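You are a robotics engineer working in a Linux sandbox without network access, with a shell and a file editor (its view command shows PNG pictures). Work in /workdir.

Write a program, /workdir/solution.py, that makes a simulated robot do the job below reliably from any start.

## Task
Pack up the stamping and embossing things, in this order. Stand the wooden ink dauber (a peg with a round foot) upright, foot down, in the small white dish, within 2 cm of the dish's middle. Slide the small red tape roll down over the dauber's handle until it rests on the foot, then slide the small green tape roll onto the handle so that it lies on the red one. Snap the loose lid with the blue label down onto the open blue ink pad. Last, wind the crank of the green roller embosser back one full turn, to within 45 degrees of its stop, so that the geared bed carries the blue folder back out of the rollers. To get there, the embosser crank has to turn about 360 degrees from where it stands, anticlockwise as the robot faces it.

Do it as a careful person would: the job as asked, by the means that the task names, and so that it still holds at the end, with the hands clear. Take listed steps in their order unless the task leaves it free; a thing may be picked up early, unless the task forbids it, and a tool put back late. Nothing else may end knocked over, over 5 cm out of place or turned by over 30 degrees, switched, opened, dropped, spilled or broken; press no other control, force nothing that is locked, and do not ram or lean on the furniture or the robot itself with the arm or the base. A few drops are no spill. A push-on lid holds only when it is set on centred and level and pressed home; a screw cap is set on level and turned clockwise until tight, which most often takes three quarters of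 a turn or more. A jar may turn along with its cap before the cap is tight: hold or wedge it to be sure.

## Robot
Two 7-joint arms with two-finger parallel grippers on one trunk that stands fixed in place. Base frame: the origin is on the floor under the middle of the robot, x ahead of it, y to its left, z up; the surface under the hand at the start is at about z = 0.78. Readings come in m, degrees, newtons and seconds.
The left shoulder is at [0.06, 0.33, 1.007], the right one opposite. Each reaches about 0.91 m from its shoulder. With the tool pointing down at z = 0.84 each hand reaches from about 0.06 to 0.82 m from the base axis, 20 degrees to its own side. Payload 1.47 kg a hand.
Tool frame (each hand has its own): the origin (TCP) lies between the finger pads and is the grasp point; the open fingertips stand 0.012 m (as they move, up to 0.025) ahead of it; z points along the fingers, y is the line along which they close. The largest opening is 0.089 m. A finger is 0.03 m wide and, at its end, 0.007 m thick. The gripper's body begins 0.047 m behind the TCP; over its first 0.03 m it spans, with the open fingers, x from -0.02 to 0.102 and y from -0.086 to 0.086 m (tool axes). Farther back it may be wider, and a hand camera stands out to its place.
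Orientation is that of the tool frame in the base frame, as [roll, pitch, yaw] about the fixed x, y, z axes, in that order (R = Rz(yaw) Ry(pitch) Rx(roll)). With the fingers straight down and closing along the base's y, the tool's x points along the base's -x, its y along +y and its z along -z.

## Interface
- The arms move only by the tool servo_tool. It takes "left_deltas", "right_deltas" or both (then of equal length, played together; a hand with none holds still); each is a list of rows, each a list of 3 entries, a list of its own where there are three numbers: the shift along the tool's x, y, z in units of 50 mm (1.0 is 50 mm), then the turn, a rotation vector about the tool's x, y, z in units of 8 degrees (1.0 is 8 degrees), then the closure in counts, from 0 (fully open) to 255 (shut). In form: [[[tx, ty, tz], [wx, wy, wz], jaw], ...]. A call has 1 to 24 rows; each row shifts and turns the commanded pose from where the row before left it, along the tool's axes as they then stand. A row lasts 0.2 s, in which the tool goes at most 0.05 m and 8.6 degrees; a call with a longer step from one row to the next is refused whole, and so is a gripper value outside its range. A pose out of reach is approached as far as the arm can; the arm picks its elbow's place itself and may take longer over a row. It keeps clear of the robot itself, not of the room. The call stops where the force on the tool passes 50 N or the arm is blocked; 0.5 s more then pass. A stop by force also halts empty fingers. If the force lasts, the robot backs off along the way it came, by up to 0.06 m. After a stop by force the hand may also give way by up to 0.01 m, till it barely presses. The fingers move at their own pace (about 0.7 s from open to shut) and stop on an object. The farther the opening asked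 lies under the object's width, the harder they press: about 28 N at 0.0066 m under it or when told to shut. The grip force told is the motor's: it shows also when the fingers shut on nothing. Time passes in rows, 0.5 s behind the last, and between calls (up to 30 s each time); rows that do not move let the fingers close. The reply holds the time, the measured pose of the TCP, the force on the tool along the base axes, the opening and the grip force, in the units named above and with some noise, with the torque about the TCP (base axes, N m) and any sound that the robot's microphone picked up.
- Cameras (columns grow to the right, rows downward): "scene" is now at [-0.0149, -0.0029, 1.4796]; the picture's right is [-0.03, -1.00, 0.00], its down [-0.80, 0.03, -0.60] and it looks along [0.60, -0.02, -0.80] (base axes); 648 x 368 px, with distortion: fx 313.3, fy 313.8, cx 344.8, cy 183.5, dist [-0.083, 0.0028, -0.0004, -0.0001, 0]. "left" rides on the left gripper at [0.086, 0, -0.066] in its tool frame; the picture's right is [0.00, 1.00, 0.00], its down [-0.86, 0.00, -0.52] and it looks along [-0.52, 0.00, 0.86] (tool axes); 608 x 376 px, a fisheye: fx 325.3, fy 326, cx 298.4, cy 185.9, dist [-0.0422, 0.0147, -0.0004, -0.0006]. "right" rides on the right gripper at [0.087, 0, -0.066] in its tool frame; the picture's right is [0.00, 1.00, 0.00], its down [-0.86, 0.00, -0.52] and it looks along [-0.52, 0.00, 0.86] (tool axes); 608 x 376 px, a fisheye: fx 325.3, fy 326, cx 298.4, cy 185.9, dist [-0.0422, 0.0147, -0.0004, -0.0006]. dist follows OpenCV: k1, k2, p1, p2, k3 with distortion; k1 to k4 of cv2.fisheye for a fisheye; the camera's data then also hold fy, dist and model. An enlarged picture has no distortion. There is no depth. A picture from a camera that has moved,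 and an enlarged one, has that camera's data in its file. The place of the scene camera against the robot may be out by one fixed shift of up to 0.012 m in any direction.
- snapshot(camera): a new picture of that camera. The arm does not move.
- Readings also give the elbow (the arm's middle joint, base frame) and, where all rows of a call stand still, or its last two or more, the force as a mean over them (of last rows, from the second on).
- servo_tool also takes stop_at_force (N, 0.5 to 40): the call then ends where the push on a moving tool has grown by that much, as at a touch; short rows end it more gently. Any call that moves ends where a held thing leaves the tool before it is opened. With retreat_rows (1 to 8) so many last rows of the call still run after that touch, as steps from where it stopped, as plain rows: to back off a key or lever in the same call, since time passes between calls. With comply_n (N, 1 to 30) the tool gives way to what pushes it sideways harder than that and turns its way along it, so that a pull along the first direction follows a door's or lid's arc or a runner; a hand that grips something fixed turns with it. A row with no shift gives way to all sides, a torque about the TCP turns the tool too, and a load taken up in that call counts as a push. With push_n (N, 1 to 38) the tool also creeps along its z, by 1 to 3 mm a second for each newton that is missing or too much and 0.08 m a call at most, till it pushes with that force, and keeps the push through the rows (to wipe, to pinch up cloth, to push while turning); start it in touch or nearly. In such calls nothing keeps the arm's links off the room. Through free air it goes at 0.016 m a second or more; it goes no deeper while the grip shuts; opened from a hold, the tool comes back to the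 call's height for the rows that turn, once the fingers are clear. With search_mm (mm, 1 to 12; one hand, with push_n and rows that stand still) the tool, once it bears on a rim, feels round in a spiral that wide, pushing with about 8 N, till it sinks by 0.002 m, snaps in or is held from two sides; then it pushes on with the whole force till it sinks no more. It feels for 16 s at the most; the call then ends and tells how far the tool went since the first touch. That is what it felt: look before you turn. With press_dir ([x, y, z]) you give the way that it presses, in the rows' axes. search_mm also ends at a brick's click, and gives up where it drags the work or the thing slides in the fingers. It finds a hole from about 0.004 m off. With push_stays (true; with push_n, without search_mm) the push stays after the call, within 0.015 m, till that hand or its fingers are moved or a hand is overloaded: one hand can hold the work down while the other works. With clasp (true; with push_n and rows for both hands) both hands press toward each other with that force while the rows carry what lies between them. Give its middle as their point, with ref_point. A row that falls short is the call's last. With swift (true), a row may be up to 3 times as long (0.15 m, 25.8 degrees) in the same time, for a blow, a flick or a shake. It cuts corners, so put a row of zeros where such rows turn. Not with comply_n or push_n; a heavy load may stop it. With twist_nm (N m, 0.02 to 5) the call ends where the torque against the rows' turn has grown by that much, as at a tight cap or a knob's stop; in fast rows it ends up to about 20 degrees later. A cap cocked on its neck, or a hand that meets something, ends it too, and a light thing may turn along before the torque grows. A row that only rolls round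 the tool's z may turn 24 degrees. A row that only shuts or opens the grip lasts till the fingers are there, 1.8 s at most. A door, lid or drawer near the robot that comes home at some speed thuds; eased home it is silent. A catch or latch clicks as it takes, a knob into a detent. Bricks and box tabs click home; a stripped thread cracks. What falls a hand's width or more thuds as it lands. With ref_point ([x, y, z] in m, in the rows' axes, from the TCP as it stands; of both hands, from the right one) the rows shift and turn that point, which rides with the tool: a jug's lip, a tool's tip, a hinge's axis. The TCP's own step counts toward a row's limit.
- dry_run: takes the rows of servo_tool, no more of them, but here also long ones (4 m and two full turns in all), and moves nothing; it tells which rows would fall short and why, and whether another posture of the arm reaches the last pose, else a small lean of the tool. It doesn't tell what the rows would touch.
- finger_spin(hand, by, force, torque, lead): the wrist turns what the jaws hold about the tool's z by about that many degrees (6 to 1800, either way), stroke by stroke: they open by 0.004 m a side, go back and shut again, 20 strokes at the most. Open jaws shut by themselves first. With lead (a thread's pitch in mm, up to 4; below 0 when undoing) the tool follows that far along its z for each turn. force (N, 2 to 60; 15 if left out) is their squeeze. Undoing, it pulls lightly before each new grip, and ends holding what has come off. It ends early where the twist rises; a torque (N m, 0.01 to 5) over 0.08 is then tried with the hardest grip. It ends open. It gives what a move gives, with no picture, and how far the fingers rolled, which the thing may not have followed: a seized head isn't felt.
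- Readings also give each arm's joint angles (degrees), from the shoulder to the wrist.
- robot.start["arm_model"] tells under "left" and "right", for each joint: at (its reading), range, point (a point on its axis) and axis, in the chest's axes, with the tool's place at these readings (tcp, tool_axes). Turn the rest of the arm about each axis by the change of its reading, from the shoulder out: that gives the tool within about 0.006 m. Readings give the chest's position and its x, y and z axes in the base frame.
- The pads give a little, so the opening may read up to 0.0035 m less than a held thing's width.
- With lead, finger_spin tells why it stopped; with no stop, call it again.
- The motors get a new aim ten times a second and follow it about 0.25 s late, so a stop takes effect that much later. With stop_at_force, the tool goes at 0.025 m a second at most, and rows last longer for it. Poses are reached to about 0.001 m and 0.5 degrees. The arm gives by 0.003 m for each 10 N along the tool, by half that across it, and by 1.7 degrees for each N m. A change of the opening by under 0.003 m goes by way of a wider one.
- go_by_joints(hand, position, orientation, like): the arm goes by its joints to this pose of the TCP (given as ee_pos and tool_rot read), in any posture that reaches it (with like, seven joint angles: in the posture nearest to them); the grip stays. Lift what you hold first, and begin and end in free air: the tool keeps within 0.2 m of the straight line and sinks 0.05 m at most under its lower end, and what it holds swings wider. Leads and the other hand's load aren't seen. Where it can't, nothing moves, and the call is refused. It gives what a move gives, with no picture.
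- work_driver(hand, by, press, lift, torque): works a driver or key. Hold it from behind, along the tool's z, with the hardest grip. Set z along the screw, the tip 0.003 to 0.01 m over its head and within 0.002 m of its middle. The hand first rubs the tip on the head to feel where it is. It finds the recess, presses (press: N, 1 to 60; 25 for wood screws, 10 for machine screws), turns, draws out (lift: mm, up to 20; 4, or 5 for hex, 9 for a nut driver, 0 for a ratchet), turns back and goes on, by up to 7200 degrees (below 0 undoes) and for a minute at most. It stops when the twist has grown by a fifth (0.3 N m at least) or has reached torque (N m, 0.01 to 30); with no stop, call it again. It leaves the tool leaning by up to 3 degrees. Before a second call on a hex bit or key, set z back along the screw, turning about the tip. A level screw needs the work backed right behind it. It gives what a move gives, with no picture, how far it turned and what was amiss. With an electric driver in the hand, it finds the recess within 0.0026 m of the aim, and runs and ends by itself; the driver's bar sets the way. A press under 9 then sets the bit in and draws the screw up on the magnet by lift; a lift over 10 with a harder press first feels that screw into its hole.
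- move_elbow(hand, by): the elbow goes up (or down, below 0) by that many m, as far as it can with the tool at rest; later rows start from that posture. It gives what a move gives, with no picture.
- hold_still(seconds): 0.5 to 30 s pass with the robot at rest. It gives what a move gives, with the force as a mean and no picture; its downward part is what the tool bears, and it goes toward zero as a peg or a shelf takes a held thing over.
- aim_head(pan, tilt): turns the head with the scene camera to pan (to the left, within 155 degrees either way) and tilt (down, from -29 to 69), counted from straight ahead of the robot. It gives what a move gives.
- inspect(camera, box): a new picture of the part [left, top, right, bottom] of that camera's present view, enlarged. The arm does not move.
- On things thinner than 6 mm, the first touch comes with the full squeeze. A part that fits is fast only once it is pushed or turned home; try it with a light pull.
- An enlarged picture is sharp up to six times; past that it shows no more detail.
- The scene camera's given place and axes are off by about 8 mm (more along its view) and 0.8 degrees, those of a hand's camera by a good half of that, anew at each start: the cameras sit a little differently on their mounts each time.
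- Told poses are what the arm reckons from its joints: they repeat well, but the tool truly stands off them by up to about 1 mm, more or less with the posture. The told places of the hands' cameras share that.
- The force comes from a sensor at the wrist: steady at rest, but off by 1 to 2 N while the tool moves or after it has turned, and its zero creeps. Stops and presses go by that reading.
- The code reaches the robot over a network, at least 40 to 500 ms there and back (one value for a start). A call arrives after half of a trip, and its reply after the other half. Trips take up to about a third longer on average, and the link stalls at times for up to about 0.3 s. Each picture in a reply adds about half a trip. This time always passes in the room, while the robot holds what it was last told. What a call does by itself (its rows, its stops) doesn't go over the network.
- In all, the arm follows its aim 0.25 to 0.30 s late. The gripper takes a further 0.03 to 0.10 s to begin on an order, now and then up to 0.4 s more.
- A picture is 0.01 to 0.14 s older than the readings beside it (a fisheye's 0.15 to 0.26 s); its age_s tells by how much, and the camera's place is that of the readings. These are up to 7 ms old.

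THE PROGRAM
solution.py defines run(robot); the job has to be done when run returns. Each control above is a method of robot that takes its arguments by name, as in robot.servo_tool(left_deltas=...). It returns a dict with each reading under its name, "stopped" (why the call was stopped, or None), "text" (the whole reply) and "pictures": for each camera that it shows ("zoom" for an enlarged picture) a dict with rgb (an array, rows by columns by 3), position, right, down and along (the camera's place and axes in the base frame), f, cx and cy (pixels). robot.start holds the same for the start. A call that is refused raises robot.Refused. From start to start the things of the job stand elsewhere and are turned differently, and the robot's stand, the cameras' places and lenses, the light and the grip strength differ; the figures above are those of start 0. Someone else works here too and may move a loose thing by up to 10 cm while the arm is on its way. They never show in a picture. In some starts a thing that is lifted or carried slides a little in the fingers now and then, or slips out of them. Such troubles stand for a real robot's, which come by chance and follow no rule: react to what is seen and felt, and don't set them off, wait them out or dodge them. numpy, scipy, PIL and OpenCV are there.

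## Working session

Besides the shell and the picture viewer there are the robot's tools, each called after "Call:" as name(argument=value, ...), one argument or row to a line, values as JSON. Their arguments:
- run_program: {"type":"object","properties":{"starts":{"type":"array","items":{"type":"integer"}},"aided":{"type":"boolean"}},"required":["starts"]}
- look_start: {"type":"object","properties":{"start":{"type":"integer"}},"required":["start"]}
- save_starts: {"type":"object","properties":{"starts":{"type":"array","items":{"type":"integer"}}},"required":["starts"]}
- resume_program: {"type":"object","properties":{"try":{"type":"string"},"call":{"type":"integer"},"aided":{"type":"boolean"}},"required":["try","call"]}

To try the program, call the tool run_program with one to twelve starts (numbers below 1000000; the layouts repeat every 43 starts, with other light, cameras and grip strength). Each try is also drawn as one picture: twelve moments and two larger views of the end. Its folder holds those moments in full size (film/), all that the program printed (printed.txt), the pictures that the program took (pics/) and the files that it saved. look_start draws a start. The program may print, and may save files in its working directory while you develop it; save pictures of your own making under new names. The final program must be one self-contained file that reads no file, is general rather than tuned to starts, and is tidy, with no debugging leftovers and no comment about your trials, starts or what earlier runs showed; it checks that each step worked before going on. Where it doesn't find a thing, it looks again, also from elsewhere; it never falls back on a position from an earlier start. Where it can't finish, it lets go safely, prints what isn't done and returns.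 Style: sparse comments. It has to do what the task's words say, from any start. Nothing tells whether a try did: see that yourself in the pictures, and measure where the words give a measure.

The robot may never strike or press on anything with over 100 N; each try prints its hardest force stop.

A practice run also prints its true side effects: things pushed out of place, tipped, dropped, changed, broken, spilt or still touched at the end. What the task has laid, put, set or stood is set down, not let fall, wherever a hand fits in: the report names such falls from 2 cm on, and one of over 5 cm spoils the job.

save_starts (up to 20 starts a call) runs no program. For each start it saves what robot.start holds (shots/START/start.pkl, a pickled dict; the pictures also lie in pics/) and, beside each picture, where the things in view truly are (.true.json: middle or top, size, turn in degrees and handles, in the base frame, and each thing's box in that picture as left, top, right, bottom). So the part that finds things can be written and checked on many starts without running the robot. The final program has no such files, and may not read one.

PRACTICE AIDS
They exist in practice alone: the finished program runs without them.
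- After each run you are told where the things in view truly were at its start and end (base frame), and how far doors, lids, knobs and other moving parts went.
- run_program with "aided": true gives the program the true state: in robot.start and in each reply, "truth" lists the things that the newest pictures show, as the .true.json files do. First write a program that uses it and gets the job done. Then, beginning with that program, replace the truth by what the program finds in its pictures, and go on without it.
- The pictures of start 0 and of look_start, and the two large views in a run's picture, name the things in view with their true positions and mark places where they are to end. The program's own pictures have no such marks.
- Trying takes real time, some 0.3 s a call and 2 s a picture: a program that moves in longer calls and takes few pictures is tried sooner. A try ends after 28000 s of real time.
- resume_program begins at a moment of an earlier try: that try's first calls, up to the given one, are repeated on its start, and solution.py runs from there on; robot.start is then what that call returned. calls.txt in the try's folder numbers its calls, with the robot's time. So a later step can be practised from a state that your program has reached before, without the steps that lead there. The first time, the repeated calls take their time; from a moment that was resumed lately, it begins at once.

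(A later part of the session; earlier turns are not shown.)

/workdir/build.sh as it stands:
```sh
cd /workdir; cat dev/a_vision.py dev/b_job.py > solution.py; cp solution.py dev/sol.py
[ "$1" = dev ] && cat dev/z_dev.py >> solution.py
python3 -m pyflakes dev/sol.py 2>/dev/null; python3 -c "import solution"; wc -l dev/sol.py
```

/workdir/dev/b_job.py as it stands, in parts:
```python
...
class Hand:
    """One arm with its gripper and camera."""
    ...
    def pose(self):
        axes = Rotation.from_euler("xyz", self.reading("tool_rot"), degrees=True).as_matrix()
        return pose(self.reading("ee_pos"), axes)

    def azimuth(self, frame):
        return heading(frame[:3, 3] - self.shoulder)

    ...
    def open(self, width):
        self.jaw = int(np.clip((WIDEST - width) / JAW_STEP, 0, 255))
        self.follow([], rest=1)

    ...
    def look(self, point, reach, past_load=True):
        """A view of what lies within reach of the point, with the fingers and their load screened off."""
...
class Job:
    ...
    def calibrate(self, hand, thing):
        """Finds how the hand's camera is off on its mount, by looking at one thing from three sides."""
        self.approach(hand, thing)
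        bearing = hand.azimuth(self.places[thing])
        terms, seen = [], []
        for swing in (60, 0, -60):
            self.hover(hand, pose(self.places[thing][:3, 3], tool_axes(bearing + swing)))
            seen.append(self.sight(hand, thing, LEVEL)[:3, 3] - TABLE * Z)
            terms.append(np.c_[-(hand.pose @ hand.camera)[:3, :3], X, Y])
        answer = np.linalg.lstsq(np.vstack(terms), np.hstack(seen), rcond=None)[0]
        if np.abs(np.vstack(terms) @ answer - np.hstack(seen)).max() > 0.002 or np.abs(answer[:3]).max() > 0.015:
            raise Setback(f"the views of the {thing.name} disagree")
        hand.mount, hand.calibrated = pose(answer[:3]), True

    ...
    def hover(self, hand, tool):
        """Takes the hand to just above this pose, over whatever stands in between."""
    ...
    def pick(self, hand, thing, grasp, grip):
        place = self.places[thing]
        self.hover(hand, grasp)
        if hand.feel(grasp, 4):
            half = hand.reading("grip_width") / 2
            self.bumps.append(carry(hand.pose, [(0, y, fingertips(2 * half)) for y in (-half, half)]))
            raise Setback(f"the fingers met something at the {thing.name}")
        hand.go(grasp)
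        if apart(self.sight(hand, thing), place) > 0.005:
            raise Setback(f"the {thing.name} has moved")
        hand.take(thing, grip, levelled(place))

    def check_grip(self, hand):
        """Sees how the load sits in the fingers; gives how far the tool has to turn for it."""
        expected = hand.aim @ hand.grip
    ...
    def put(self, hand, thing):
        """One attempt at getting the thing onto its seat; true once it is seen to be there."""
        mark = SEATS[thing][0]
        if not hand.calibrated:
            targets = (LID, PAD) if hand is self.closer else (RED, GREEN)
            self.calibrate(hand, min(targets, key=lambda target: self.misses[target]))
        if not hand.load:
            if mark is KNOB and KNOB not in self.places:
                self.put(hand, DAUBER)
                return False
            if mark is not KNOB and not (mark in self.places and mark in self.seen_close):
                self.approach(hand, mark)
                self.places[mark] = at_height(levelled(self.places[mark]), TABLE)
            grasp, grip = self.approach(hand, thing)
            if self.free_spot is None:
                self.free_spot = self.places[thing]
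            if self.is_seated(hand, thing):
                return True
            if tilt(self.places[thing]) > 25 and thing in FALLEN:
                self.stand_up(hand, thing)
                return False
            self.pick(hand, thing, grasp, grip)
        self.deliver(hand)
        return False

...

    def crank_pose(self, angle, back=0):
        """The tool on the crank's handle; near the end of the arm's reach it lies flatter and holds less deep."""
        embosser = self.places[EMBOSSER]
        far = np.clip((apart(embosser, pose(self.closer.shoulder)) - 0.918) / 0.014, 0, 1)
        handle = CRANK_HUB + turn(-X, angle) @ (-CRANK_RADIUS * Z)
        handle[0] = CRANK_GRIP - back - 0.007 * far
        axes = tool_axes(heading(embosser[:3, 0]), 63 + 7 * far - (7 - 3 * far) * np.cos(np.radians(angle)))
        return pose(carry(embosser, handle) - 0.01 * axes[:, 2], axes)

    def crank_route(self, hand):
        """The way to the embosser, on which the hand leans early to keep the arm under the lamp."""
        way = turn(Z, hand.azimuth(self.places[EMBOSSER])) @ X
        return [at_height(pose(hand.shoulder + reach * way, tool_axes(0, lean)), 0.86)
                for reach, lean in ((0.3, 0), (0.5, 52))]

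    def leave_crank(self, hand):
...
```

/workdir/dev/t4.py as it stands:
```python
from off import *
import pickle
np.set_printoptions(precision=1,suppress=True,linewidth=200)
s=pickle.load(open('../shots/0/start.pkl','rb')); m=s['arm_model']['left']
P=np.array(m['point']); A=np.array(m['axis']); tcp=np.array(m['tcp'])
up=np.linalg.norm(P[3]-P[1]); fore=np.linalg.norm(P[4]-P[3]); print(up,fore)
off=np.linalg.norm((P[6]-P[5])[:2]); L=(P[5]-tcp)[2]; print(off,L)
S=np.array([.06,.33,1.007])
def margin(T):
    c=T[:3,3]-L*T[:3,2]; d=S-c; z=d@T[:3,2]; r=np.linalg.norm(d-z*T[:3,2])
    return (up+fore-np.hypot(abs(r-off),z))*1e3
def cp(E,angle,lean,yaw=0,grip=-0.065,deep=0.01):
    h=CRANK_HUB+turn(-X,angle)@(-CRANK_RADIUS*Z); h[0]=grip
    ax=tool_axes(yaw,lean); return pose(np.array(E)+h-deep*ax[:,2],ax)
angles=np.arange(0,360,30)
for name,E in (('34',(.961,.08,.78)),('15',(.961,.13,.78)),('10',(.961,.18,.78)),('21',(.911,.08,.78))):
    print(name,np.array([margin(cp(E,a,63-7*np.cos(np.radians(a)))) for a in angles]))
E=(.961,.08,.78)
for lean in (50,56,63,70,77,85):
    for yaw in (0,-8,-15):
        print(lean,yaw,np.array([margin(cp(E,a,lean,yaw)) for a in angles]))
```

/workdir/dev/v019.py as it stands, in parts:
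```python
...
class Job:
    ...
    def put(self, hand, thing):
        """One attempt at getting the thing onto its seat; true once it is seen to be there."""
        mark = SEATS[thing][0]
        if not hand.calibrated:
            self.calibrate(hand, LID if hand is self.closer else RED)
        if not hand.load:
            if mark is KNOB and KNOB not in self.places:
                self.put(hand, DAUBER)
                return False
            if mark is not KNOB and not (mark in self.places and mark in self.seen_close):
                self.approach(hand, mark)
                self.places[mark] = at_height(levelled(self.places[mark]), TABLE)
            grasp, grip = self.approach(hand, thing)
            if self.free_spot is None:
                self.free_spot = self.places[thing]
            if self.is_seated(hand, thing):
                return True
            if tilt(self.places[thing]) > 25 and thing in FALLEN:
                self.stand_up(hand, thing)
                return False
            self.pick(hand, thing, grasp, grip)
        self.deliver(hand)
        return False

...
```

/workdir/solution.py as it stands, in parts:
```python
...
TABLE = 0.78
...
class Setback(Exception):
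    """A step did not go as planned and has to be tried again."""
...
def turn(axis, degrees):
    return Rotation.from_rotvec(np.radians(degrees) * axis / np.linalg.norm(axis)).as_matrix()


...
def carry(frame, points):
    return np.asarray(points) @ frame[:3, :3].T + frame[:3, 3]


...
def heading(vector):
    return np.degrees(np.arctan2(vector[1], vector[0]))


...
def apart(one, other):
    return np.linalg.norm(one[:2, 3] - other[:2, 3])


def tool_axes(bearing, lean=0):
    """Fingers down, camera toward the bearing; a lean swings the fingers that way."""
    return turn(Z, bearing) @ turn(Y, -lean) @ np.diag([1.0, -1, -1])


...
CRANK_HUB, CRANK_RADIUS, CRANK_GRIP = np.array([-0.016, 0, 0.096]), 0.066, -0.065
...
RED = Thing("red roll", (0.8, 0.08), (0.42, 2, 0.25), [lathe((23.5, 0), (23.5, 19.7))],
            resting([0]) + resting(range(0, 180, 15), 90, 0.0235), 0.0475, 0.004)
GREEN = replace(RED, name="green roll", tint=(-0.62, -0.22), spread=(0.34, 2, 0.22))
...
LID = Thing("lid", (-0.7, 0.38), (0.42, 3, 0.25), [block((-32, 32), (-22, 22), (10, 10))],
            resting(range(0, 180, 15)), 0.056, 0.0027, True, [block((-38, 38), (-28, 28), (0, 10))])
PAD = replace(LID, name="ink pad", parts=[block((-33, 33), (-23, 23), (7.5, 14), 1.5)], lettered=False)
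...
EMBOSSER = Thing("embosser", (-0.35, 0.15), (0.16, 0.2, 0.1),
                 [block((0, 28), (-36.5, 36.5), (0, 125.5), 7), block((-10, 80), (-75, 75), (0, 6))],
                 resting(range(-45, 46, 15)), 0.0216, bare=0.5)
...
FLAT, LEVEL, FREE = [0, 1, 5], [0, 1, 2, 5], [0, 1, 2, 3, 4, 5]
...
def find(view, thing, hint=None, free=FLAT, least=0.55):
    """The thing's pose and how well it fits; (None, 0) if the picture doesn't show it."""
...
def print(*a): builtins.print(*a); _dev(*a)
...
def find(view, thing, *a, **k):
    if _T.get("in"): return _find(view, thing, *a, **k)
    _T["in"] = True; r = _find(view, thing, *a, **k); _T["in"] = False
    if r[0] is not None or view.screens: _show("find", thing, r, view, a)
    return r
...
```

```bash
cd /workdir; for s in 120 36 15; do echo == $s; cut -c1-215 runs/020_start$s/dev.txt | sed 's/servo_tool //'; done
```

```text
== 120
  [2] go_by_joints right [0.2596, -0.52, 0.8994] F [-0.5, 0.8, -0.5] w 0.0887 0.0 J [-42 -35  -1 160  -1  56 -43] E [-0.03 -0.25  1.28] []
  [5] go_by_joints left [0.2603, 0.5204, 0.9] F [1.5, 0.5, -1.2] w 0.0887 0.0 J [-42 -35  -2 160  -1  56 -43] E [-0.03  0.25  1.28] []
  [8] find lid 1.00 [465.3 121.4 780. ] tilt 0.0 h 90.0 
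  [8] find ink pad 1.00 [465.4  -9.9 780. ] tilt 0.0 h 90.1 err [-4.6 -9.9  0. ] true tilt 0 yaw -90.0
  [8] find dish 1.01 [ 589.  -142.4  780. ] tilt 0.0 h 2.8 
  [10] find lid 1.00 [470.1 116.5 780. ] tilt 0.0 h 89.9 
  [10] find ink pad 1.00 [470.  -14.9 780. ] tilt 0.0 h 89.9 err [  0.  -14.9   0. ] true tilt 0 yaw -90.0
  [10] find dish 0.90 [ 594.3 -147.7  780. ] tilt 0.0 h 8.7 
  [12] find lid 0.65 [1661.3 -346.5  780. ] tilt 0.0 h 166.4 
  [12] find ink pad 0.70 [1666.8 -348.1  780. ] tilt 0.0 h 169.3 err [1196.8 -348.1    0. ] true tilt 0 yaw -90.0
  [12] find embosser 1.38 [963.3  65.2 780. ] tilt 0.0 h -0.4 
  [12] find dish 1.09 [ 589.7 -145.8  780. ] tilt 0.0 h -17.9 
  [15] find ink pad 0.95 [472.9   4.  777.1] tilt 2.4 h 90.8 err [ 3.   4.2 -2.9] true tilt 0 yaw -90.0
  [17] find ink pad 0.00  
  [18] find ink pad 0.63 [466.9   1.8 776.5] tilt 0.0 h 90.1 err [-3.1  1.8 -3.5] true tilt 0 yaw -90.0
  [20] find ink pad 0.99 [466.7   6.3 773.4] tilt 0.0 h 90.4 err [-3.3  6.3 -6.6] true tilt 0 yaw -90.0
  [22] find ink pad 0.83 [473.9   5.9 773.8] tilt 0.0 h 90.4 err [ 3.9  5.9 -6.2] true tilt 0 yaw -90.0
  mount [ 1.4 -1.3 -7.1]
  [23] left [0.3476, 0.2451, 0.8443] F [1.6, 0.1, -1.0] w 0.0822 0.1 J [-10 -24  29 160  16  43   4] E [-0.01  0.29  1.29] []
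  [24] left [0.3474, 0.2451, 0.8594] F [2.1, 0.4, -1.3] w 0.0822 0.1 J [-10 -27  28 159  16  46   4] E [-0.02  0.29  1.29] []
  [25] move_elbow left [0.3479, 0.2454, 0.8587] F [1.2, 0.2, -1.2] w 0.0822 0.0 J [-54 -64  68 154  59  75 -30] E [-0.05  0.1   1.15] []
  [26] left [0.8074, 0.0653, 0.8987] F [1.8, -1.7, -0.8] w 0.0822 0.0 J [-110  -93   96   77  113   20  -24] E [0.21 0.07 0.98] []
  [27] find embosser 1.00 [959.6  81.3 779.8] tilt 0.0 h 0.4 
  [28] left [0.8041, 0.0792, 0.8985] F [1.9, -1.7, -0.8] w 0.0822 0.1 J [-109  -93   96   80  115   20  -26] E [0.2  0.07 0.98] []
  [29] find embosser 1.01 [958.6  81.9 781.1] tilt 0.0 h -0.2 
  crank -0.5 0.0
  [30] left [0.8041, 0.0791, 0.8985] F [1.9, -2.0, -0.9] w 0.0499 0.1 J [-109  -93   96   80  115   20  -26] E [0.2  0.07 0.98] []
  [31] left [0.8277, 0.0822, 0.8183] F [1.9, -1.7, -0.9] w 0.0499 0.1 J [-117 -102   98   66  120   12  -23] E [0.24 0.1  0.94] ['the left forearm leant on something, up to 12']
  [32] left [0.8289, 0.0821, 0.8192] F [2.0, -1.8, -0.7] w 0.0499 0.1 J [-117 -103   98   66  122   13  -24] E [0.24 0.1  0.94] ['the left forearm leant on something, up to 25']
Setback: the left hand does not reach that far.
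  [33] left [0.8286, 0.0821, 0.8189] F [1.9, -1.8, -0.7] w 0.0499 0.1 J [-117 -103   98   66  122   13  -24] E [0.24 0.1  0.94] ['the left forearm leant on something, up to 20']
  [34] left [0.8269, 0.0822, 0.8341] F [2.3, -2.0, -0.9] w 0.0499 0.1 J [-116 -101   97   68  120   15  -25] E [0.23 0.1  0.95] ['the left forearm leant on something, up to 18']
  [35] left [0.829, 0.0825, 0.845] F [2.1, -1.9, -0.5] w 0.0499 0.0 J [-116 -100   97   69  120   15  -25] E [0.23 0.1  0.95] []
  [36] left [0.8035, 0.0827, 0.9004] F [2.1, -1.7, -1.0] w 0.0499 0.0 J [-109  -94   96   80  117   21  -27] E [0.2  0.07 0.98] []
  [37] find embosser 0.98 [959.8  81.3 779.8] tilt 0.0 h 0.4 
  crank -0.5 -2.0
  [38] left [0.8035, 0.0825, 0.9003] F [2.1, -1.7, -0.7] w 0.0499 0.2 J [-109  -94   96   80  117   21  -27] E [0.2  0.07 0.98] []
  [39] left [0.8286, 0.0829, 0.8158] F [1.9, -1.6, -0.7] w 0.0499 0.1 J [-117 -103   98   66  120   13  -22] E [0.24 0.1  0.93] ['the left forearm leant on something, up to 6 ']
  [40] left [0.8787, 0.084, 0.8145] F [0.1, 0.2, -0.1] w 0.0499 0.0 J [-132 -105   91   47  100   12    0] E [0.29 0.16 0.93] ['the left forearm leant on something, up to 6 ']
  [41] left [0.8785, 0.0835, 0.8141] F [-0.5, -1.0, 0.3] w 0.0211 27.8 J [-132 -105   91   46  100   12    0] E [0.29 0.16 0.93] []
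  [42] left [0.8785, 0.0836, 0.8141] F [-0.3, -0.2, 0.0] w 0.0211 11.1 J [-132 -105   92   47  100   12    0] E [0.29 0.16 0.93] []
  [43] left [0.8783, 0.0285, 0.8414] F [-5.2, 3.7, -0.8] w 0.0208 10.8 J [-134 -106   81   40   86   17   22] E [0.3  0.16 0.93] []
  [44] left [0.8781, 0.017, 0.9071] F [-1.8, -2.8, -1.6] w 0.0201 9.2 J [-131 -102   81   44   87   17   19] E [0.29 0.15 0.95] []
  [45] left [0.8772, 0.0725, 0.9499] F [-2.9, -1.9, 3.5] w 0.0205 5.9 J [-127  -96   90   55  103   12   -8] E [0.28 0.13 0.97] []
  [46] left [0.8776, 0.1347, 0.9178] F [-2.2, -0.8, 1.2] w 0.0208 7.3 J [-127  -96   93   60  123   13  -30] E [0.28 0.13 0.97] []
  [47] left [0.8775, 0.141, 0.8537] F [-3.8, -0.5, 2.2] w 0.0208 10.7 J [-129 -100   95   57  124   13  -29] E [0.28 0.14 0.95] []
  [48] left [0.878, 0.0944, 0.8153] F [-2.4, 2.3, 0.5] w 0.0208 11.3 J [-132 -105   93   48  103   12   -4] E [0.29 0.15 0.93] ['the left forearm leant on something, up to 10']
  [49] left [0.8783, 0.093, 0.8159] F [-0.1, -0.1, -0.5] w 0.0499 0.1 J [-132 -105   93   48  102   12   -3] E [0.29 0.16 0.93] []
  [50] left [0.8189, 0.0925, 0.831] F [0.0, -0.1, -0.2] w 0.0499 0.1 J [-114 -100   99   71  123   14  -28] E [0.23 0.09 0.95] []
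  [51] left [0.8047, 0.0807, 0.9004] F [0.1, 0.2, -0.3] w 0.0499 0.2 J [-109  -92   97   79  114   19  -26] E [0.2  0.07 0.99] []
  [52] find embosser 1.00 [960.2  81.2 779.1] tilt 0.0 h 0.4 
  crank -0.5 344.5
True
  [53] left [0.3488, 0.2506, 0.8614] F [0.0, 2.3, -0.9] w 0.0499 0.0 J [-53 -59  66 155  56  72 -29] E [-0.05  0.11  1.17] []
All steps are done.
== 36
  [2] go_by_joints right [0.26, -0.5201, 0.8996] F [0.6, 0.5, 0.0] w 0.0888 0.0 J [-42 -35  -1 160  -1  56 -43] E [-0.03 -0.25  1.28] []
  [5] go_by_joints left [0.2597, 0.52, 0.8997] F [0.5, 2.0, -0.3] w 0.0888 0.1 J [-42 -36  -1 160  -1  55 -43] E [-0.04  0.24  1.28] []
  [8] find lid 1.00 [474.5 134.4 780. ] tilt 0.0 h 90.5 
  [8] find ink pad 1.00 [475.5   3.2 780. ] tilt 0.0 h 90.4 err [5.5 3.2 0. ] true tilt 0 yaw -90.0
  [8] find dish 1.05 [ 601.8 -129.   780. ] tilt 0.0 h -3.5 
  [10] find lid 1.00 [474.  137.1 780. ] tilt 0.0 h 90.2 
  [10] find ink pad 1.00 [474.3   5.6 780. ] tilt 0.0 h 90.2 err [4.3 5.6 0. ] true tilt 0 yaw -90.0
  [10] find dish 0.97 [ 599.8 -126.5  780. ] tilt 0.0 h -5.4 
  [12] find lid 0.65 [1693.4 -319.7  780. ] tilt 0.0 h 166.5 
  [12] find ink pad 0.70 [1700.  -321.4  780. ] tilt 0.0 h 169.5 err [1230.  -321.4    0. ] true tilt 0 yaw -90.0
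  [12] find embosser 1.43 [978.9  86.5 780. ] tilt 0.0 h -0.3 
  [12] find dish 1.06 [ 599.9 -127.4  780. ] tilt 0.0 h 1.0 
  [15] find ink pad 0.80 [467.5  -0.6 782.4] tilt 3.8 h 90.2 err [-2.4 -0.1  2.4] true tilt 0 yaw -90.0
  [17] find ink pad 0.00  
  [18] find ink pad 0.62 [471.6  -2.5 780.4] tilt 0.0 h 89.4 err [ 1.6 -2.5  0.4] true tilt 0 yaw -90.0
  [20] find ink pad 0.99 [465.4  -0.6 777.4] tilt 0.0 h 89.4 err [-4.6 -0.6 -2.6] true tilt 0 yaw -90.0
  [22] find ink pad 0.83 [466.9   3.1 778.3] tilt 0.0 h 89.7 err [-3.1  3.1 -1.7] true tilt 0 yaw -90.0
  mount [-4.4 -0.3 -1.8]
  [23] left [0.3494, 0.2526, 0.8442] F [0.4, 1.9, -0.2] w 0.082 0.0 J [-10 -24  27 160  16  42   2] E [-0.01  0.29  1.29] []
  [24] left [0.3501, 0.2528, 0.8594] F [0.4, 1.8, -0.3] w 0.082 0.0 J [-10 -26  26 159  16  46   2] E [-0.02  0.29  1.29] []
  [25] move_elbow left [0.3498, 0.2527, 0.8595] F [0.4, 1.9, -0.3] w 0.082 0.1 J [-56 -63  68 154  59  75 -32] E [-0.04  0.09  1.16] []
  [26] left [0.8232, 0.0856, 0.8978] F [0.3, 1.4, 0.2] w 0.082 0.1 J [-113  -93   97   75  115   20  -27] E [0.22 0.08 0.99] []
  [27] find embosser 1.22 [960.3  79.8 779.8] tilt 0.0 h -0.7 
  [28] left [0.8041, 0.0798, 0.8973] F [0.2, 1.4, 0.1] w 0.082 0.0 J [-109  -92   97   80  118   20  -29] E [0.2  0.07 0.99] []
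  [29] find embosser 1.11 [960.4  79.2 780.1] tilt 0.0 h -0.6 
  crank 358.0 0.0
  [30] left [0.8041, 0.0799, 0.8973] F [0.5, 1.4, 0.0] w 0.0501 0.1 J [-109  -92   97   80  118   20  -29] E [0.2  0.07 0.99] []
  [31] left [0.8293, 0.0794, 0.8199] F [0.3, 1.6, -0.1] w 0.0501 0.0 J [-118 -102   98   65  122   12  -26] E [0.24 0.1  0.94] ['the left forearm leant on something, up to 20']
  [32] left [0.8294, 0.0801, 0.8199] F [0.6, 1.5, -0.1] w 0.0501 0.0 J [-118 -102   98   65  122   12  -25] E [0.24 0.1  0.94] ['the left forearm leant on something, up to 25']
Setback: the left hand does not reach that far.
  [33] left [0.8295, 0.0806, 0.8198] F [0.4, 1.5, 0.0] w 0.0501 0.1 J [-118 -102   98   65  122   12  -25] E [0.24 0.1  0.94] ['the left forearm leant on something, up to 24']
  [34] left [0.8282, 0.0838, 0.8316] F [0.4, 1.7, -0.1] w 0.0501 0.0 J [-117 -100   98   68  120   14  -26] E [0.23 0.1  0.95] ['the left forearm leant on something, up to 24']
  [35] left [0.8299, 0.08, 0.8441] F [0.4, 1.5, -0.2] w 0.0501 0.1 J [-116  -99   98   68  119   14  -25] E [0.24 0.1  0.95] []
  [36] left [0.8058, 0.0814, 0.899] F [0.5, 1.6, -0.2] w 0.0501 0.1 J [-109  -93   97   79  117   20  -28] E [0.21 0.07 0.99] []
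  [37] find embosser 1.08 [960.3  79.3 780.1] tilt 0.0 h -0.8 
  crank 358.0 0.5
  [38] left [0.8058, 0.0814, 0.8988] F [0.4, 1.5, -0.2] w 0.0501 0.1 J [-109  -93   97   79  117   20  -28] E [0.21 0.07 0.99] []
  [39] left [0.8301, 0.083, 0.8169] F [0.3, 1.5, 0.0] w 0.0501 0.0 J [-118 -102   98   65  120   12  -24] E [0.24 0.1  0.94] ['the left forearm leant on something, up to 10']
  [40] left [0.879, 0.0816, 0.8133] F [-0.5, -0.9, -0.3] w 0.0501 0.0 J [-133 -105   92   46  101   12   -3] E [0.29 0.16 0.93] ['the left forearm leant on something, up to 9 ']
  [41] left [0.8788, 0.0828, 0.8127] F [-3.6, 0.1, -0.3] w 0.0216 27.8 J [-133 -105   93   46  102   12   -3] E [0.29 0.16 0.93] []
  [42] left [0.8788, 0.0828, 0.8128] F [-3.2, -0.1, -0.1] w 0.0216 11.3 J [-133 -105   93   46  102   12   -3] E [0.29 0.16 0.93] []
  [43] left [0.8793, 0.0259, 0.8455] F [-4.3, 3.2, 0.4] w 0.0208 8.3 J [-134 -105   83   40   87   16   20] E [0.3  0.16 0.94] []
  [44] left [0.8778, 0.0173, 0.911] F [-2.8, -3.9, -0.4] w 0.02 5.1 J [-131 -101   84   45   89   16   14] E [0.29 0.14 0.96] []
  [45] left [0.8777, 0.0352, 0.9391] F [-3.2, 1.6, 0.3] w 0.02 4.9 J [-128  -98   87   49   95   13    3] E [0.28 0.14 0.97] ['the held thing left the tool; the commanded p']
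  [46] left [0.8778, 0.0333, 0.9371] F [0.2, -0.1, 0.2] w 0.0501 0.1 J [-129  -99   87   49   94   13    4] E [0.28 0.14 0.97] []
  [47] left [0.8175, 0.0343, 0.9523] F [0.1, -0.1, -0.1] w 0.0501 0.0 J [-112  -93   94   71  111   12  -20] E [0.22 0.08 0.99] []
Setback: stopped in row 7 (left hand): the held thing left the tool; the commanded pose is now the measured one.
  [48] left [0.8175, 0.0344, 0.9522] F [0.1, 0.0, 0.2] w 0.0501 0.0 J [-112  -93   94   71  111   12  -20] E [0.22 0.08 0.99] []
  [49] left [0.8175, 0.0344, 0.9522] F [0.0, 0.1, 0.1] w 0.0501 0.0 J [-112  -93   94   71  111   12  -20] E [0.22 0.08 0.99] []
  [50] left [0.8058, 0.0796, 0.898] F [0.1, 0.1, 0.0] w 0.0501 0.1 J [-109  -92   97   79  119   20  -30] E [0.21 0.07 0.99] []
  [51] find embosser 1.18 [960.   79.3 780. ] tilt 0.0 h -0.8 
  crank 358.0 135.0
  [52] left [0.8058, 0.0795, 0.898] F [0.1, 0.1, 0.1] w 0.0501 0.1 J [-109  -92   97   79  119   20  -30] E [0.21 0.07 0.99] []
  [53] left [0.8279, 0.0312, 0.9221] F [0.0, -0.2, 0.1] w 0.0501 0.1 J [-115  -96   95   66  106   11  -13] E [0.23 0.09 0.97] []
  [54] left [0.8777, 0.0297, 0.9211] F [-0.2, -0.2, 0.1] w 0.0501 0.1 J [-129  -99   88   48   91   13    8] E [0.28 0.14 0.96] []
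  [55] left [0.8775, 0.0316, 0.9204] F [-2.7, 2.4, 0.1] w 0.0212 28.0 J [-129  -99   88   48   90   13    8] E [0.28 0.14 0.96] []
  [56] left [0.8774, 0.0316, 0.9204] F [-1.8, 1.6, 0.0] w 0.0212 11.5 J [-129  -99   88   48   91   13    7] E [0.28 0.14 0.96] []
  [57] left [0.8776, 0.0901, 0.9452] F [-5.5, -1.6, 2.6] w 0.0208 10.2 J [-127  -94   95   55  113   10  -23] E [0.28 0.13 0.98] []
  [58] left [0.8791, 0.142, 0.8989] F [-5.7, 0.0, 2.1] w 0.0216 11.0 J [-128  -96   96   59  129   13  -38] E [0.28 0.13 0.97] []
  [59] left [0.8801, 0.1322, 0.8323] F [-1.1, 4.0, -0.6] w 0.022 12.2 J [-131 -101   98   52  120   11  -28] E [0.29 0.15 0.95] []
  [60] left [0.8818, 0.1178, 0.8251] F [1.0, 0.7, -1.3] w 0.022 12.3 J [-132 -101   98   50  113   11  -20] E [0.29 0.15 0.94] ['the left forearm leant on something, up to 31', 'the force on the tool chan
  [61] left [0.8815, 0.1205, 0.8283] F [-0.1, -0.1, -0.1] w 0.0497 0.0 J [-132 -101   98   50  116   11  -24] E [0.29 0.15 0.94] ['the left forearm leant on something, up to 14']
  [62] left [0.8195, 0.1206, 0.8369] F [0.0, -0.1, 0.0] w 0.0497 0.0 J [-115  -98  100   75  136   17  -44] E [0.23 0.09 0.96] ['the left forearm leant on something, up to 14']
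  [63] left [0.8223, 0.119, 0.8392] F [-0.2, 0.0, 0.0] w 0.0497 0.1 J [-115  -97  100   74  133   16  -42] E [0.23 0.09 0.96] []
Setback: stopped in row 6 (left hand): the force on the tool changed by as much as was asked; the commanded pose now lies on the row's line, as far along as the tool got.
  [64] left [0.8223, 0.1188, 0.8393] F [-0.3, -0.2, -0.1] w 0.0497 0.1 J [-115  -97  100   74  133   16  -42] E [0.23 0.09 0.96] []
  [65] left [0.8213, 0.1189, 0.8443] F [0.1, -0.2, -0.1] w 0.0497 0.0 J [-115  -96  100   74  133   16  -42] E [0.23 0.09 0.97] []
  [66] left [0.8049, 0.082, 0.8987] F [-0.1, -0.3, -0.1] w 0.0497 0.1 J [-110  -88  102   79  115   16  -32] E [0.21 0.07 1.01] []
  [67] find embosser 0.96 [959.9  79.1 780.8] tilt 0.0 h -1.0 
  crank 358.0 324.5
  [68] left [0.8049, 0.0819, 0.8986] F [0.0, 0.1, -0.2] w 0.0497 0.1 J [-110  -88  102   79  115   16  -32] E [0.21 0.07 1.  ] []
  [69] left [0.8295, 0.1221, 0.8273] F [-0.1, -0.1, -0.1] w 0.0497 0.1 J [-117  -99  100   70  134   15  -42] E [0.24 0.1  0.95] []
  [70] left [0.8792, 0.1207, 0.8275] F [-0.1, 0.2, -0.2] w 0.0497 0.1 J [-131 -101   99   51  116   11  -24] E [0.29 0.15 0.95] []
  [71] left [0.8789, 0.12, 0.828] F [-0.9, -1.4, 0.8] w 0.0212 27.7 J [-131 -100   99   51  116   11  -25] E [0.29 0.15 0.95] []
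  [72] left [0.8789, 0.1202, 0.8281] F [0.8, -2.2, 0.9] w 0.0212 11.2 J [-131 -100   99   51  116   11  -25] E [0.29 0.15 0.95] []
  [73] left [0.8791, 0.0956, 0.8192] F [-1.2, 0.2, 0.1] w 0.0208 11.1 J [-132 -103   97   48  106   11  -11] E [0.29 0.15 0.94] ['the left forearm leant on something, up to 36']
  [74] left [0.8791, 0.0947, 0.8204] F [0.1, 0.2, 0.2] w 0.0497 0.1 J [-132 -103   97   48  105   10  -11] E [0.29 0.16 0.94] ['the left forearm leant on something, up to 13']
  [75] left [0.8185, 0.0954, 0.8302] F [0.2, 0.0, -0.1] w 0.0497 0.1 J [-115  -96  103   71  128   12  -38] E [0.23 0.09 0.96] ['the left forearm leant on something, up to 15']
False
  [76] left [0.3484, 0.2485, 0.8613] F [0.2, 0.6, 0.0] w 0.0497 0.2 J [-51 -56  65 155  54  69 -26] E [-0.05  0.12  1.19] []
All steps are done.
== 15
  [2] go_by_joints right [0.2602, -0.5201, 0.9001] F [4.5, 4.5, 1.4] w 0.0888 0.0 J [-42 -35  -1 160  -1  56 -43] E [-0.03 -0.25  1.28] []
  [5] go_by_joints left [0.2603, 0.5203, 0.9001] F [0.0, -0.2, 0.2] w 0.0888 0.0 J [-42 -35  -2 159  -1  56 -43] E [-0.03  0.25  1.28] []
  [8] find lid 1.00 [481.6 193.6 780. ] tilt 0.0 h 90.7 err [11.6 13.6  0. ] true tilt 0 yaw -90.0
  [8] find ink pad 1.00 [483.1  60.4 780. ] tilt 0.0 h 90.7 err [13.1 10.4  0. ] true tilt 0 yaw -90.0
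  [8] find dish 0.81 [612.3 -72.  780. ] tilt 0.0 h 1.0 
  [10] find lid 1.00 [479.9 196.4 780. ] tilt 0.0 h 90.5 err [ 9.9 16.4  0. ] true tilt 0 yaw -90.0
  [10] find ink pad 1.00 [480.9  63.2 780. ] tilt 0.0 h 90.5 err [10.9 13.2 -0. ] true tilt 0 yaw -90.0
  [10] find dish 0.92 [608.6 -69.3 780. ] tilt 0.0 h -6.3 
  [12] find lid 0.97 [477.7 192.5 780. ] tilt 0.0 h 90.7 err [ 7.7 12.5  0. ] true tilt 0 yaw -90.0
  [12] find ink pad 1.00 [479.4  59.9 780. ] tilt 0.0 h 90.6 err [9.4 9.9 0. ] true tilt 0 yaw -90.0
  [12] find embosser 1.39 [986.2 147.5 780. ] tilt 0.0 h 0.4 
  [12] find dish 0.96 [607.1 -73.1 780. ] tilt 0.0 h -0.0 
  [15] find ink pad 0.71 [466.6  45.4 782.9] tilt 4.4 h 91.2 err [-3.2 -4.1  2.9] true tilt 0 yaw -90.0
  [17] find ink pad 0.81 [466.1  45.2 782. ] tilt 3.1 h 90.6 err [-3.8 -4.4  2. ] true tilt 0 yaw -90.0
  [19] find ink pad 0.00  
  [20] find ink pad 0.62 [476.5  49.1 781.2] tilt 0.0 h 89.9 err [ 6.5 -0.9  1.2] true tilt 0 yaw -90.0
  [22] find ink pad 0.99 [468.6  45.7 777.7] tilt 0.0 h 90.1 err [-1.4 -4.3 -2.3] true tilt 0 yaw -90.0
  [24] find ink pad 0.99 [464.9  48.6 778.2] tilt 0.0 h 90.2 err [-5.1 -1.4 -1.8] true tilt 0 yaw -90.0
Traceback (most recent call last):
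  File "solution.py", line 1057, in run
    try: _run(_Spy(robot))
         ~~~~^^^^^^^^^^^^^
  File "solution.py", line 991, in run
    left = Job(robot).work()
  File "solution.py", line 1063, in _work
    self.calibrate(c, PAD)
    ~~~~~~~~~~~~~~^^^^^^^^
  File "solution.py", line 1041, in _calibrate
    _cal(self, hand, thing); _dev("  mount", np.round(hand.mount[:3, 3] * 1e3, 1))
    ~~~~^^^^^^^^^^^^^^^^^^^
  File "solution.py", line 630, in calibrate
    raise Setback(f"the views of the {thing.name} disagree")
<run_path>.Setback: the views of the ink pad disagree
```

View /workdir/runs/020_start120/film.png

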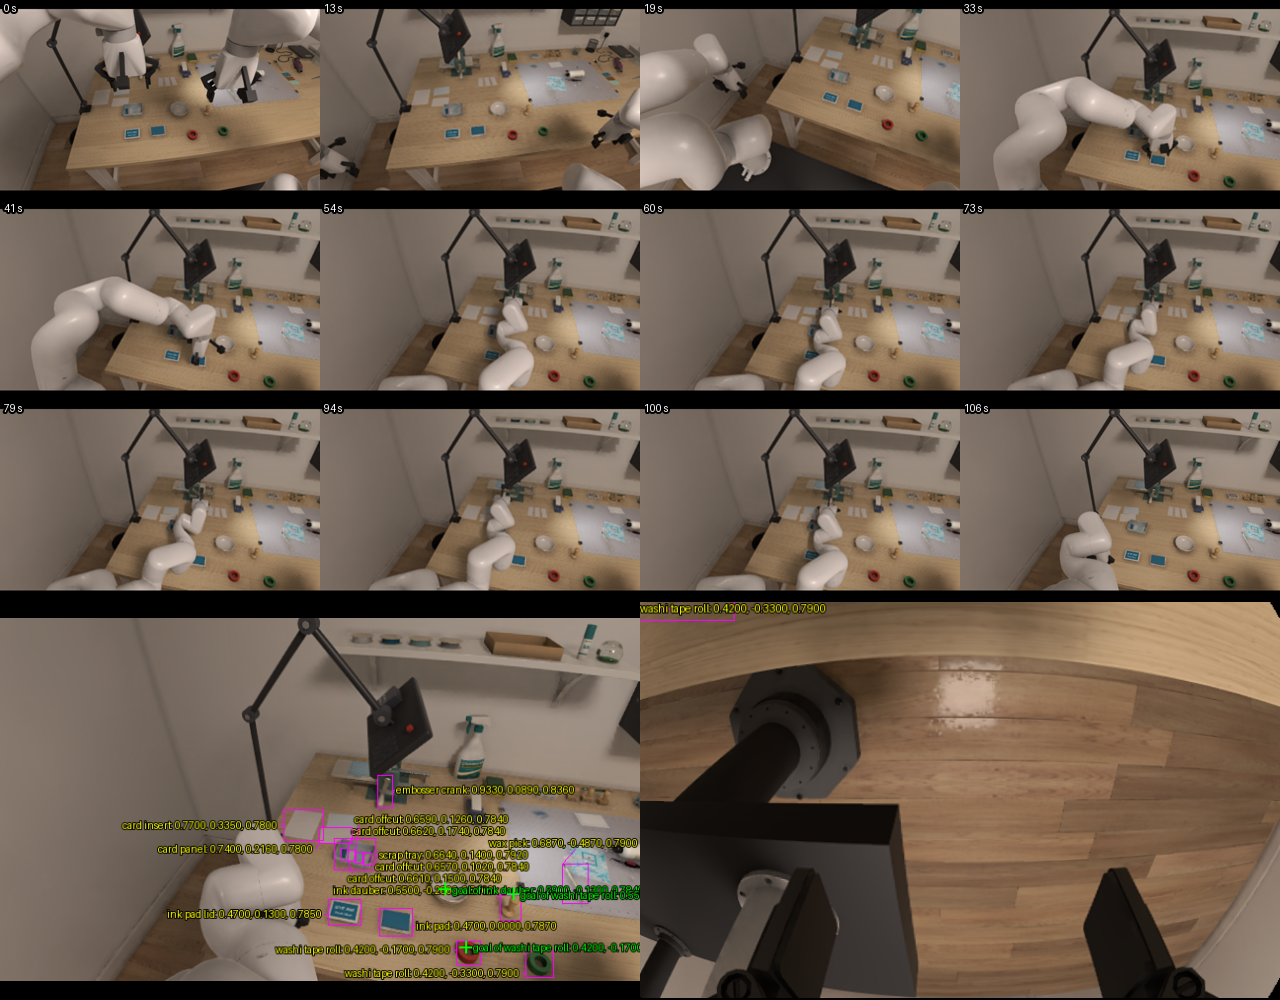

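```bash
cd /workdir; python3 - <<'E'
b=open('dev/b_job.py').read()
b=b.replace('''            targets = (LID, PAD) if hand is self.closer else (RED, GREEN)
            self.calibrate(hand, min(targets, key=lambda target: self.misses[target]))
''','''            self.calibrate(hand, LID if hand is self.closer else RED)
''')
old=b[b.index("    def crank_pose("):b.index("    def crank_route(")]
b=b.replace(old,'''    def crank_pose(self, angle, back=0):
        """The tool on the crank's handle, steep at the bottom so that the forearm clears the bench.

        Near the end of its reach the hand holds less deep and lies more in line with the arm.
        """
        embosser, hand = self.places[EMBOSSER], self.closer
        far = np.clip((apart(embosser, pose(hand.shoulder)) - 0.918) / 0.014, 0, 1)
        handle = CRANK_HUB + turn(-X, angle) @ (-CRANK_RADIUS * Z)
        handle[0] = CRANK_GRIP - back - 0.005 * far
        facing = heading(embosser[:3, 0])
        lean = min(56 + 7 * (1 + far) * (1 - np.cos(np.radians(angle))), 70)
        axes = tool_axes(facing + 0.6 * far * (hand.azimuth(embosser) - facing), lean)
        return pose(carry(embosser, handle) - 0.01 * axes[:, 2], axes)

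''')
old=b[b.index("        bearing = hand.azimuth(self.places[thing])\n        terms"):b.index("        answer = np.linalg.lstsq")]
b=b.replace(old,'''        place = self.places[thing]
        terms, seen = [], []
        for swing in (60, 0, -60, -100, 30, 100):
            self.hover(hand, pose(place[:3, 3], tool_axes(hand.azimuth(place) + swing)))
            found, _ = find(hand.look(carry(place, thing.middle), 0.07), thing, place, LEVEL)
            if found is not None:
                seen.append(found[:3, 3] - TABLE * Z)
                terms.append(np.c_[-(hand.pose @ hand.camera)[:3, :3], X, Y])
            if len(seen) == 3:
                break
        else:
            raise Setback(f"the {thing.name} is not to be seen from three sides")
''')
open('dev/b_job.py','w').write(b)
E
sh build.sh dev; sed -n '/def calibrate/,/hand.mount, hand.cal/p' solution.py; grep -nE "^\s*while " solution.py
cd dev; cat > t7.py <<'E'
from t4 import margin,np,Job,EMBOSSER,pose,Hand
class H: shoulder=np.array([.06,.33,1.007]); azimuth=Hand.azimuth
j=Job.__new__(Job); j.closer=H()
for y in (.08,.13,.18):
    j.places={EMBOSSER:pose((.9605,y,.78))}
    T=[j.crank_pose(a) for a in range(0,360,30)]
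    print('>',y,np.array([margin(t) for t in T])); print('>  wrist z',np.array([(t[2,3]-.247*t[2,2])*1e3 for t in T]))
E
python3 t7.py | grep "^>"
```

```text
1002 dev/sol.py
    def calibrate(self, hand, thing):
        """Finds how the hand's camera is off on its mount, by looking at one thing from three sides."""
        self.approach(hand, thing)
        place = self.places[thing]
        terms, seen = [], []
        for swing in (60, 0, -60, -100, 30, 100):
            self.hover(hand, pose(place[:3, 3], tool_axes(hand.azimuth(place) + swing)))
            found, _ = find(hand.look(carry(place, thing.middle), 0.07), thing, place, LEVEL)
            if found is not None:
                seen.append(found[:3, 3] - TABLE * Z)
                terms.append(np.c_[-(hand.pose @ hand.camera)[:3, :3], X, Y])
            if len(seen) == 3:
                break
        else:
            raise Setback(f"the {thing.name} is not to be seen from three sides")
        answer = np.linalg.lstsq(np.vstack(terms), np.hstack(seen), rcond=None)[0]
        if np.abs(np.vstack(terms) @ answer - np.hstack(seen)).max() > 0.002 or np.abs(answer[:3]).max() > 0.015:
            raise Setback(f"the views of the {thing.name} disagree")
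        hand.mount, hand.calibrated = pose(answer[:3]), True
> 0.08 [25.2 17.5 15.5 18.4 25.6 36.  46.8 55.  58.  54.5 48.3 36.9]
>  wrist z [ 953.7  955.5  959.7  963.9  996.9 1021.1 1029.9 1021.1  996.9  963.9  959.7  955.5]
> 0.13 [33.9 27.4 25.9 29.8 37.7 46.9 56.1 62.8 64.8 61.8 54.2 43.8]
>  wrist z [ 953.7  957.9  969.1  983.7  997.6 1021.1 1029.9 1021.1  997.6  983.7  969.1  957.9]
> 0.18 [42.7 37.9 37.3 41.3 48.6 57.3 65.  69.6 70.1 66.3 59.2 50.5]
>  wrist z [ 953.7  959.   973.4  992.7 1011.5 1025.  1029.9 1025.  1011.5  992.7  973.4  959. ]
```

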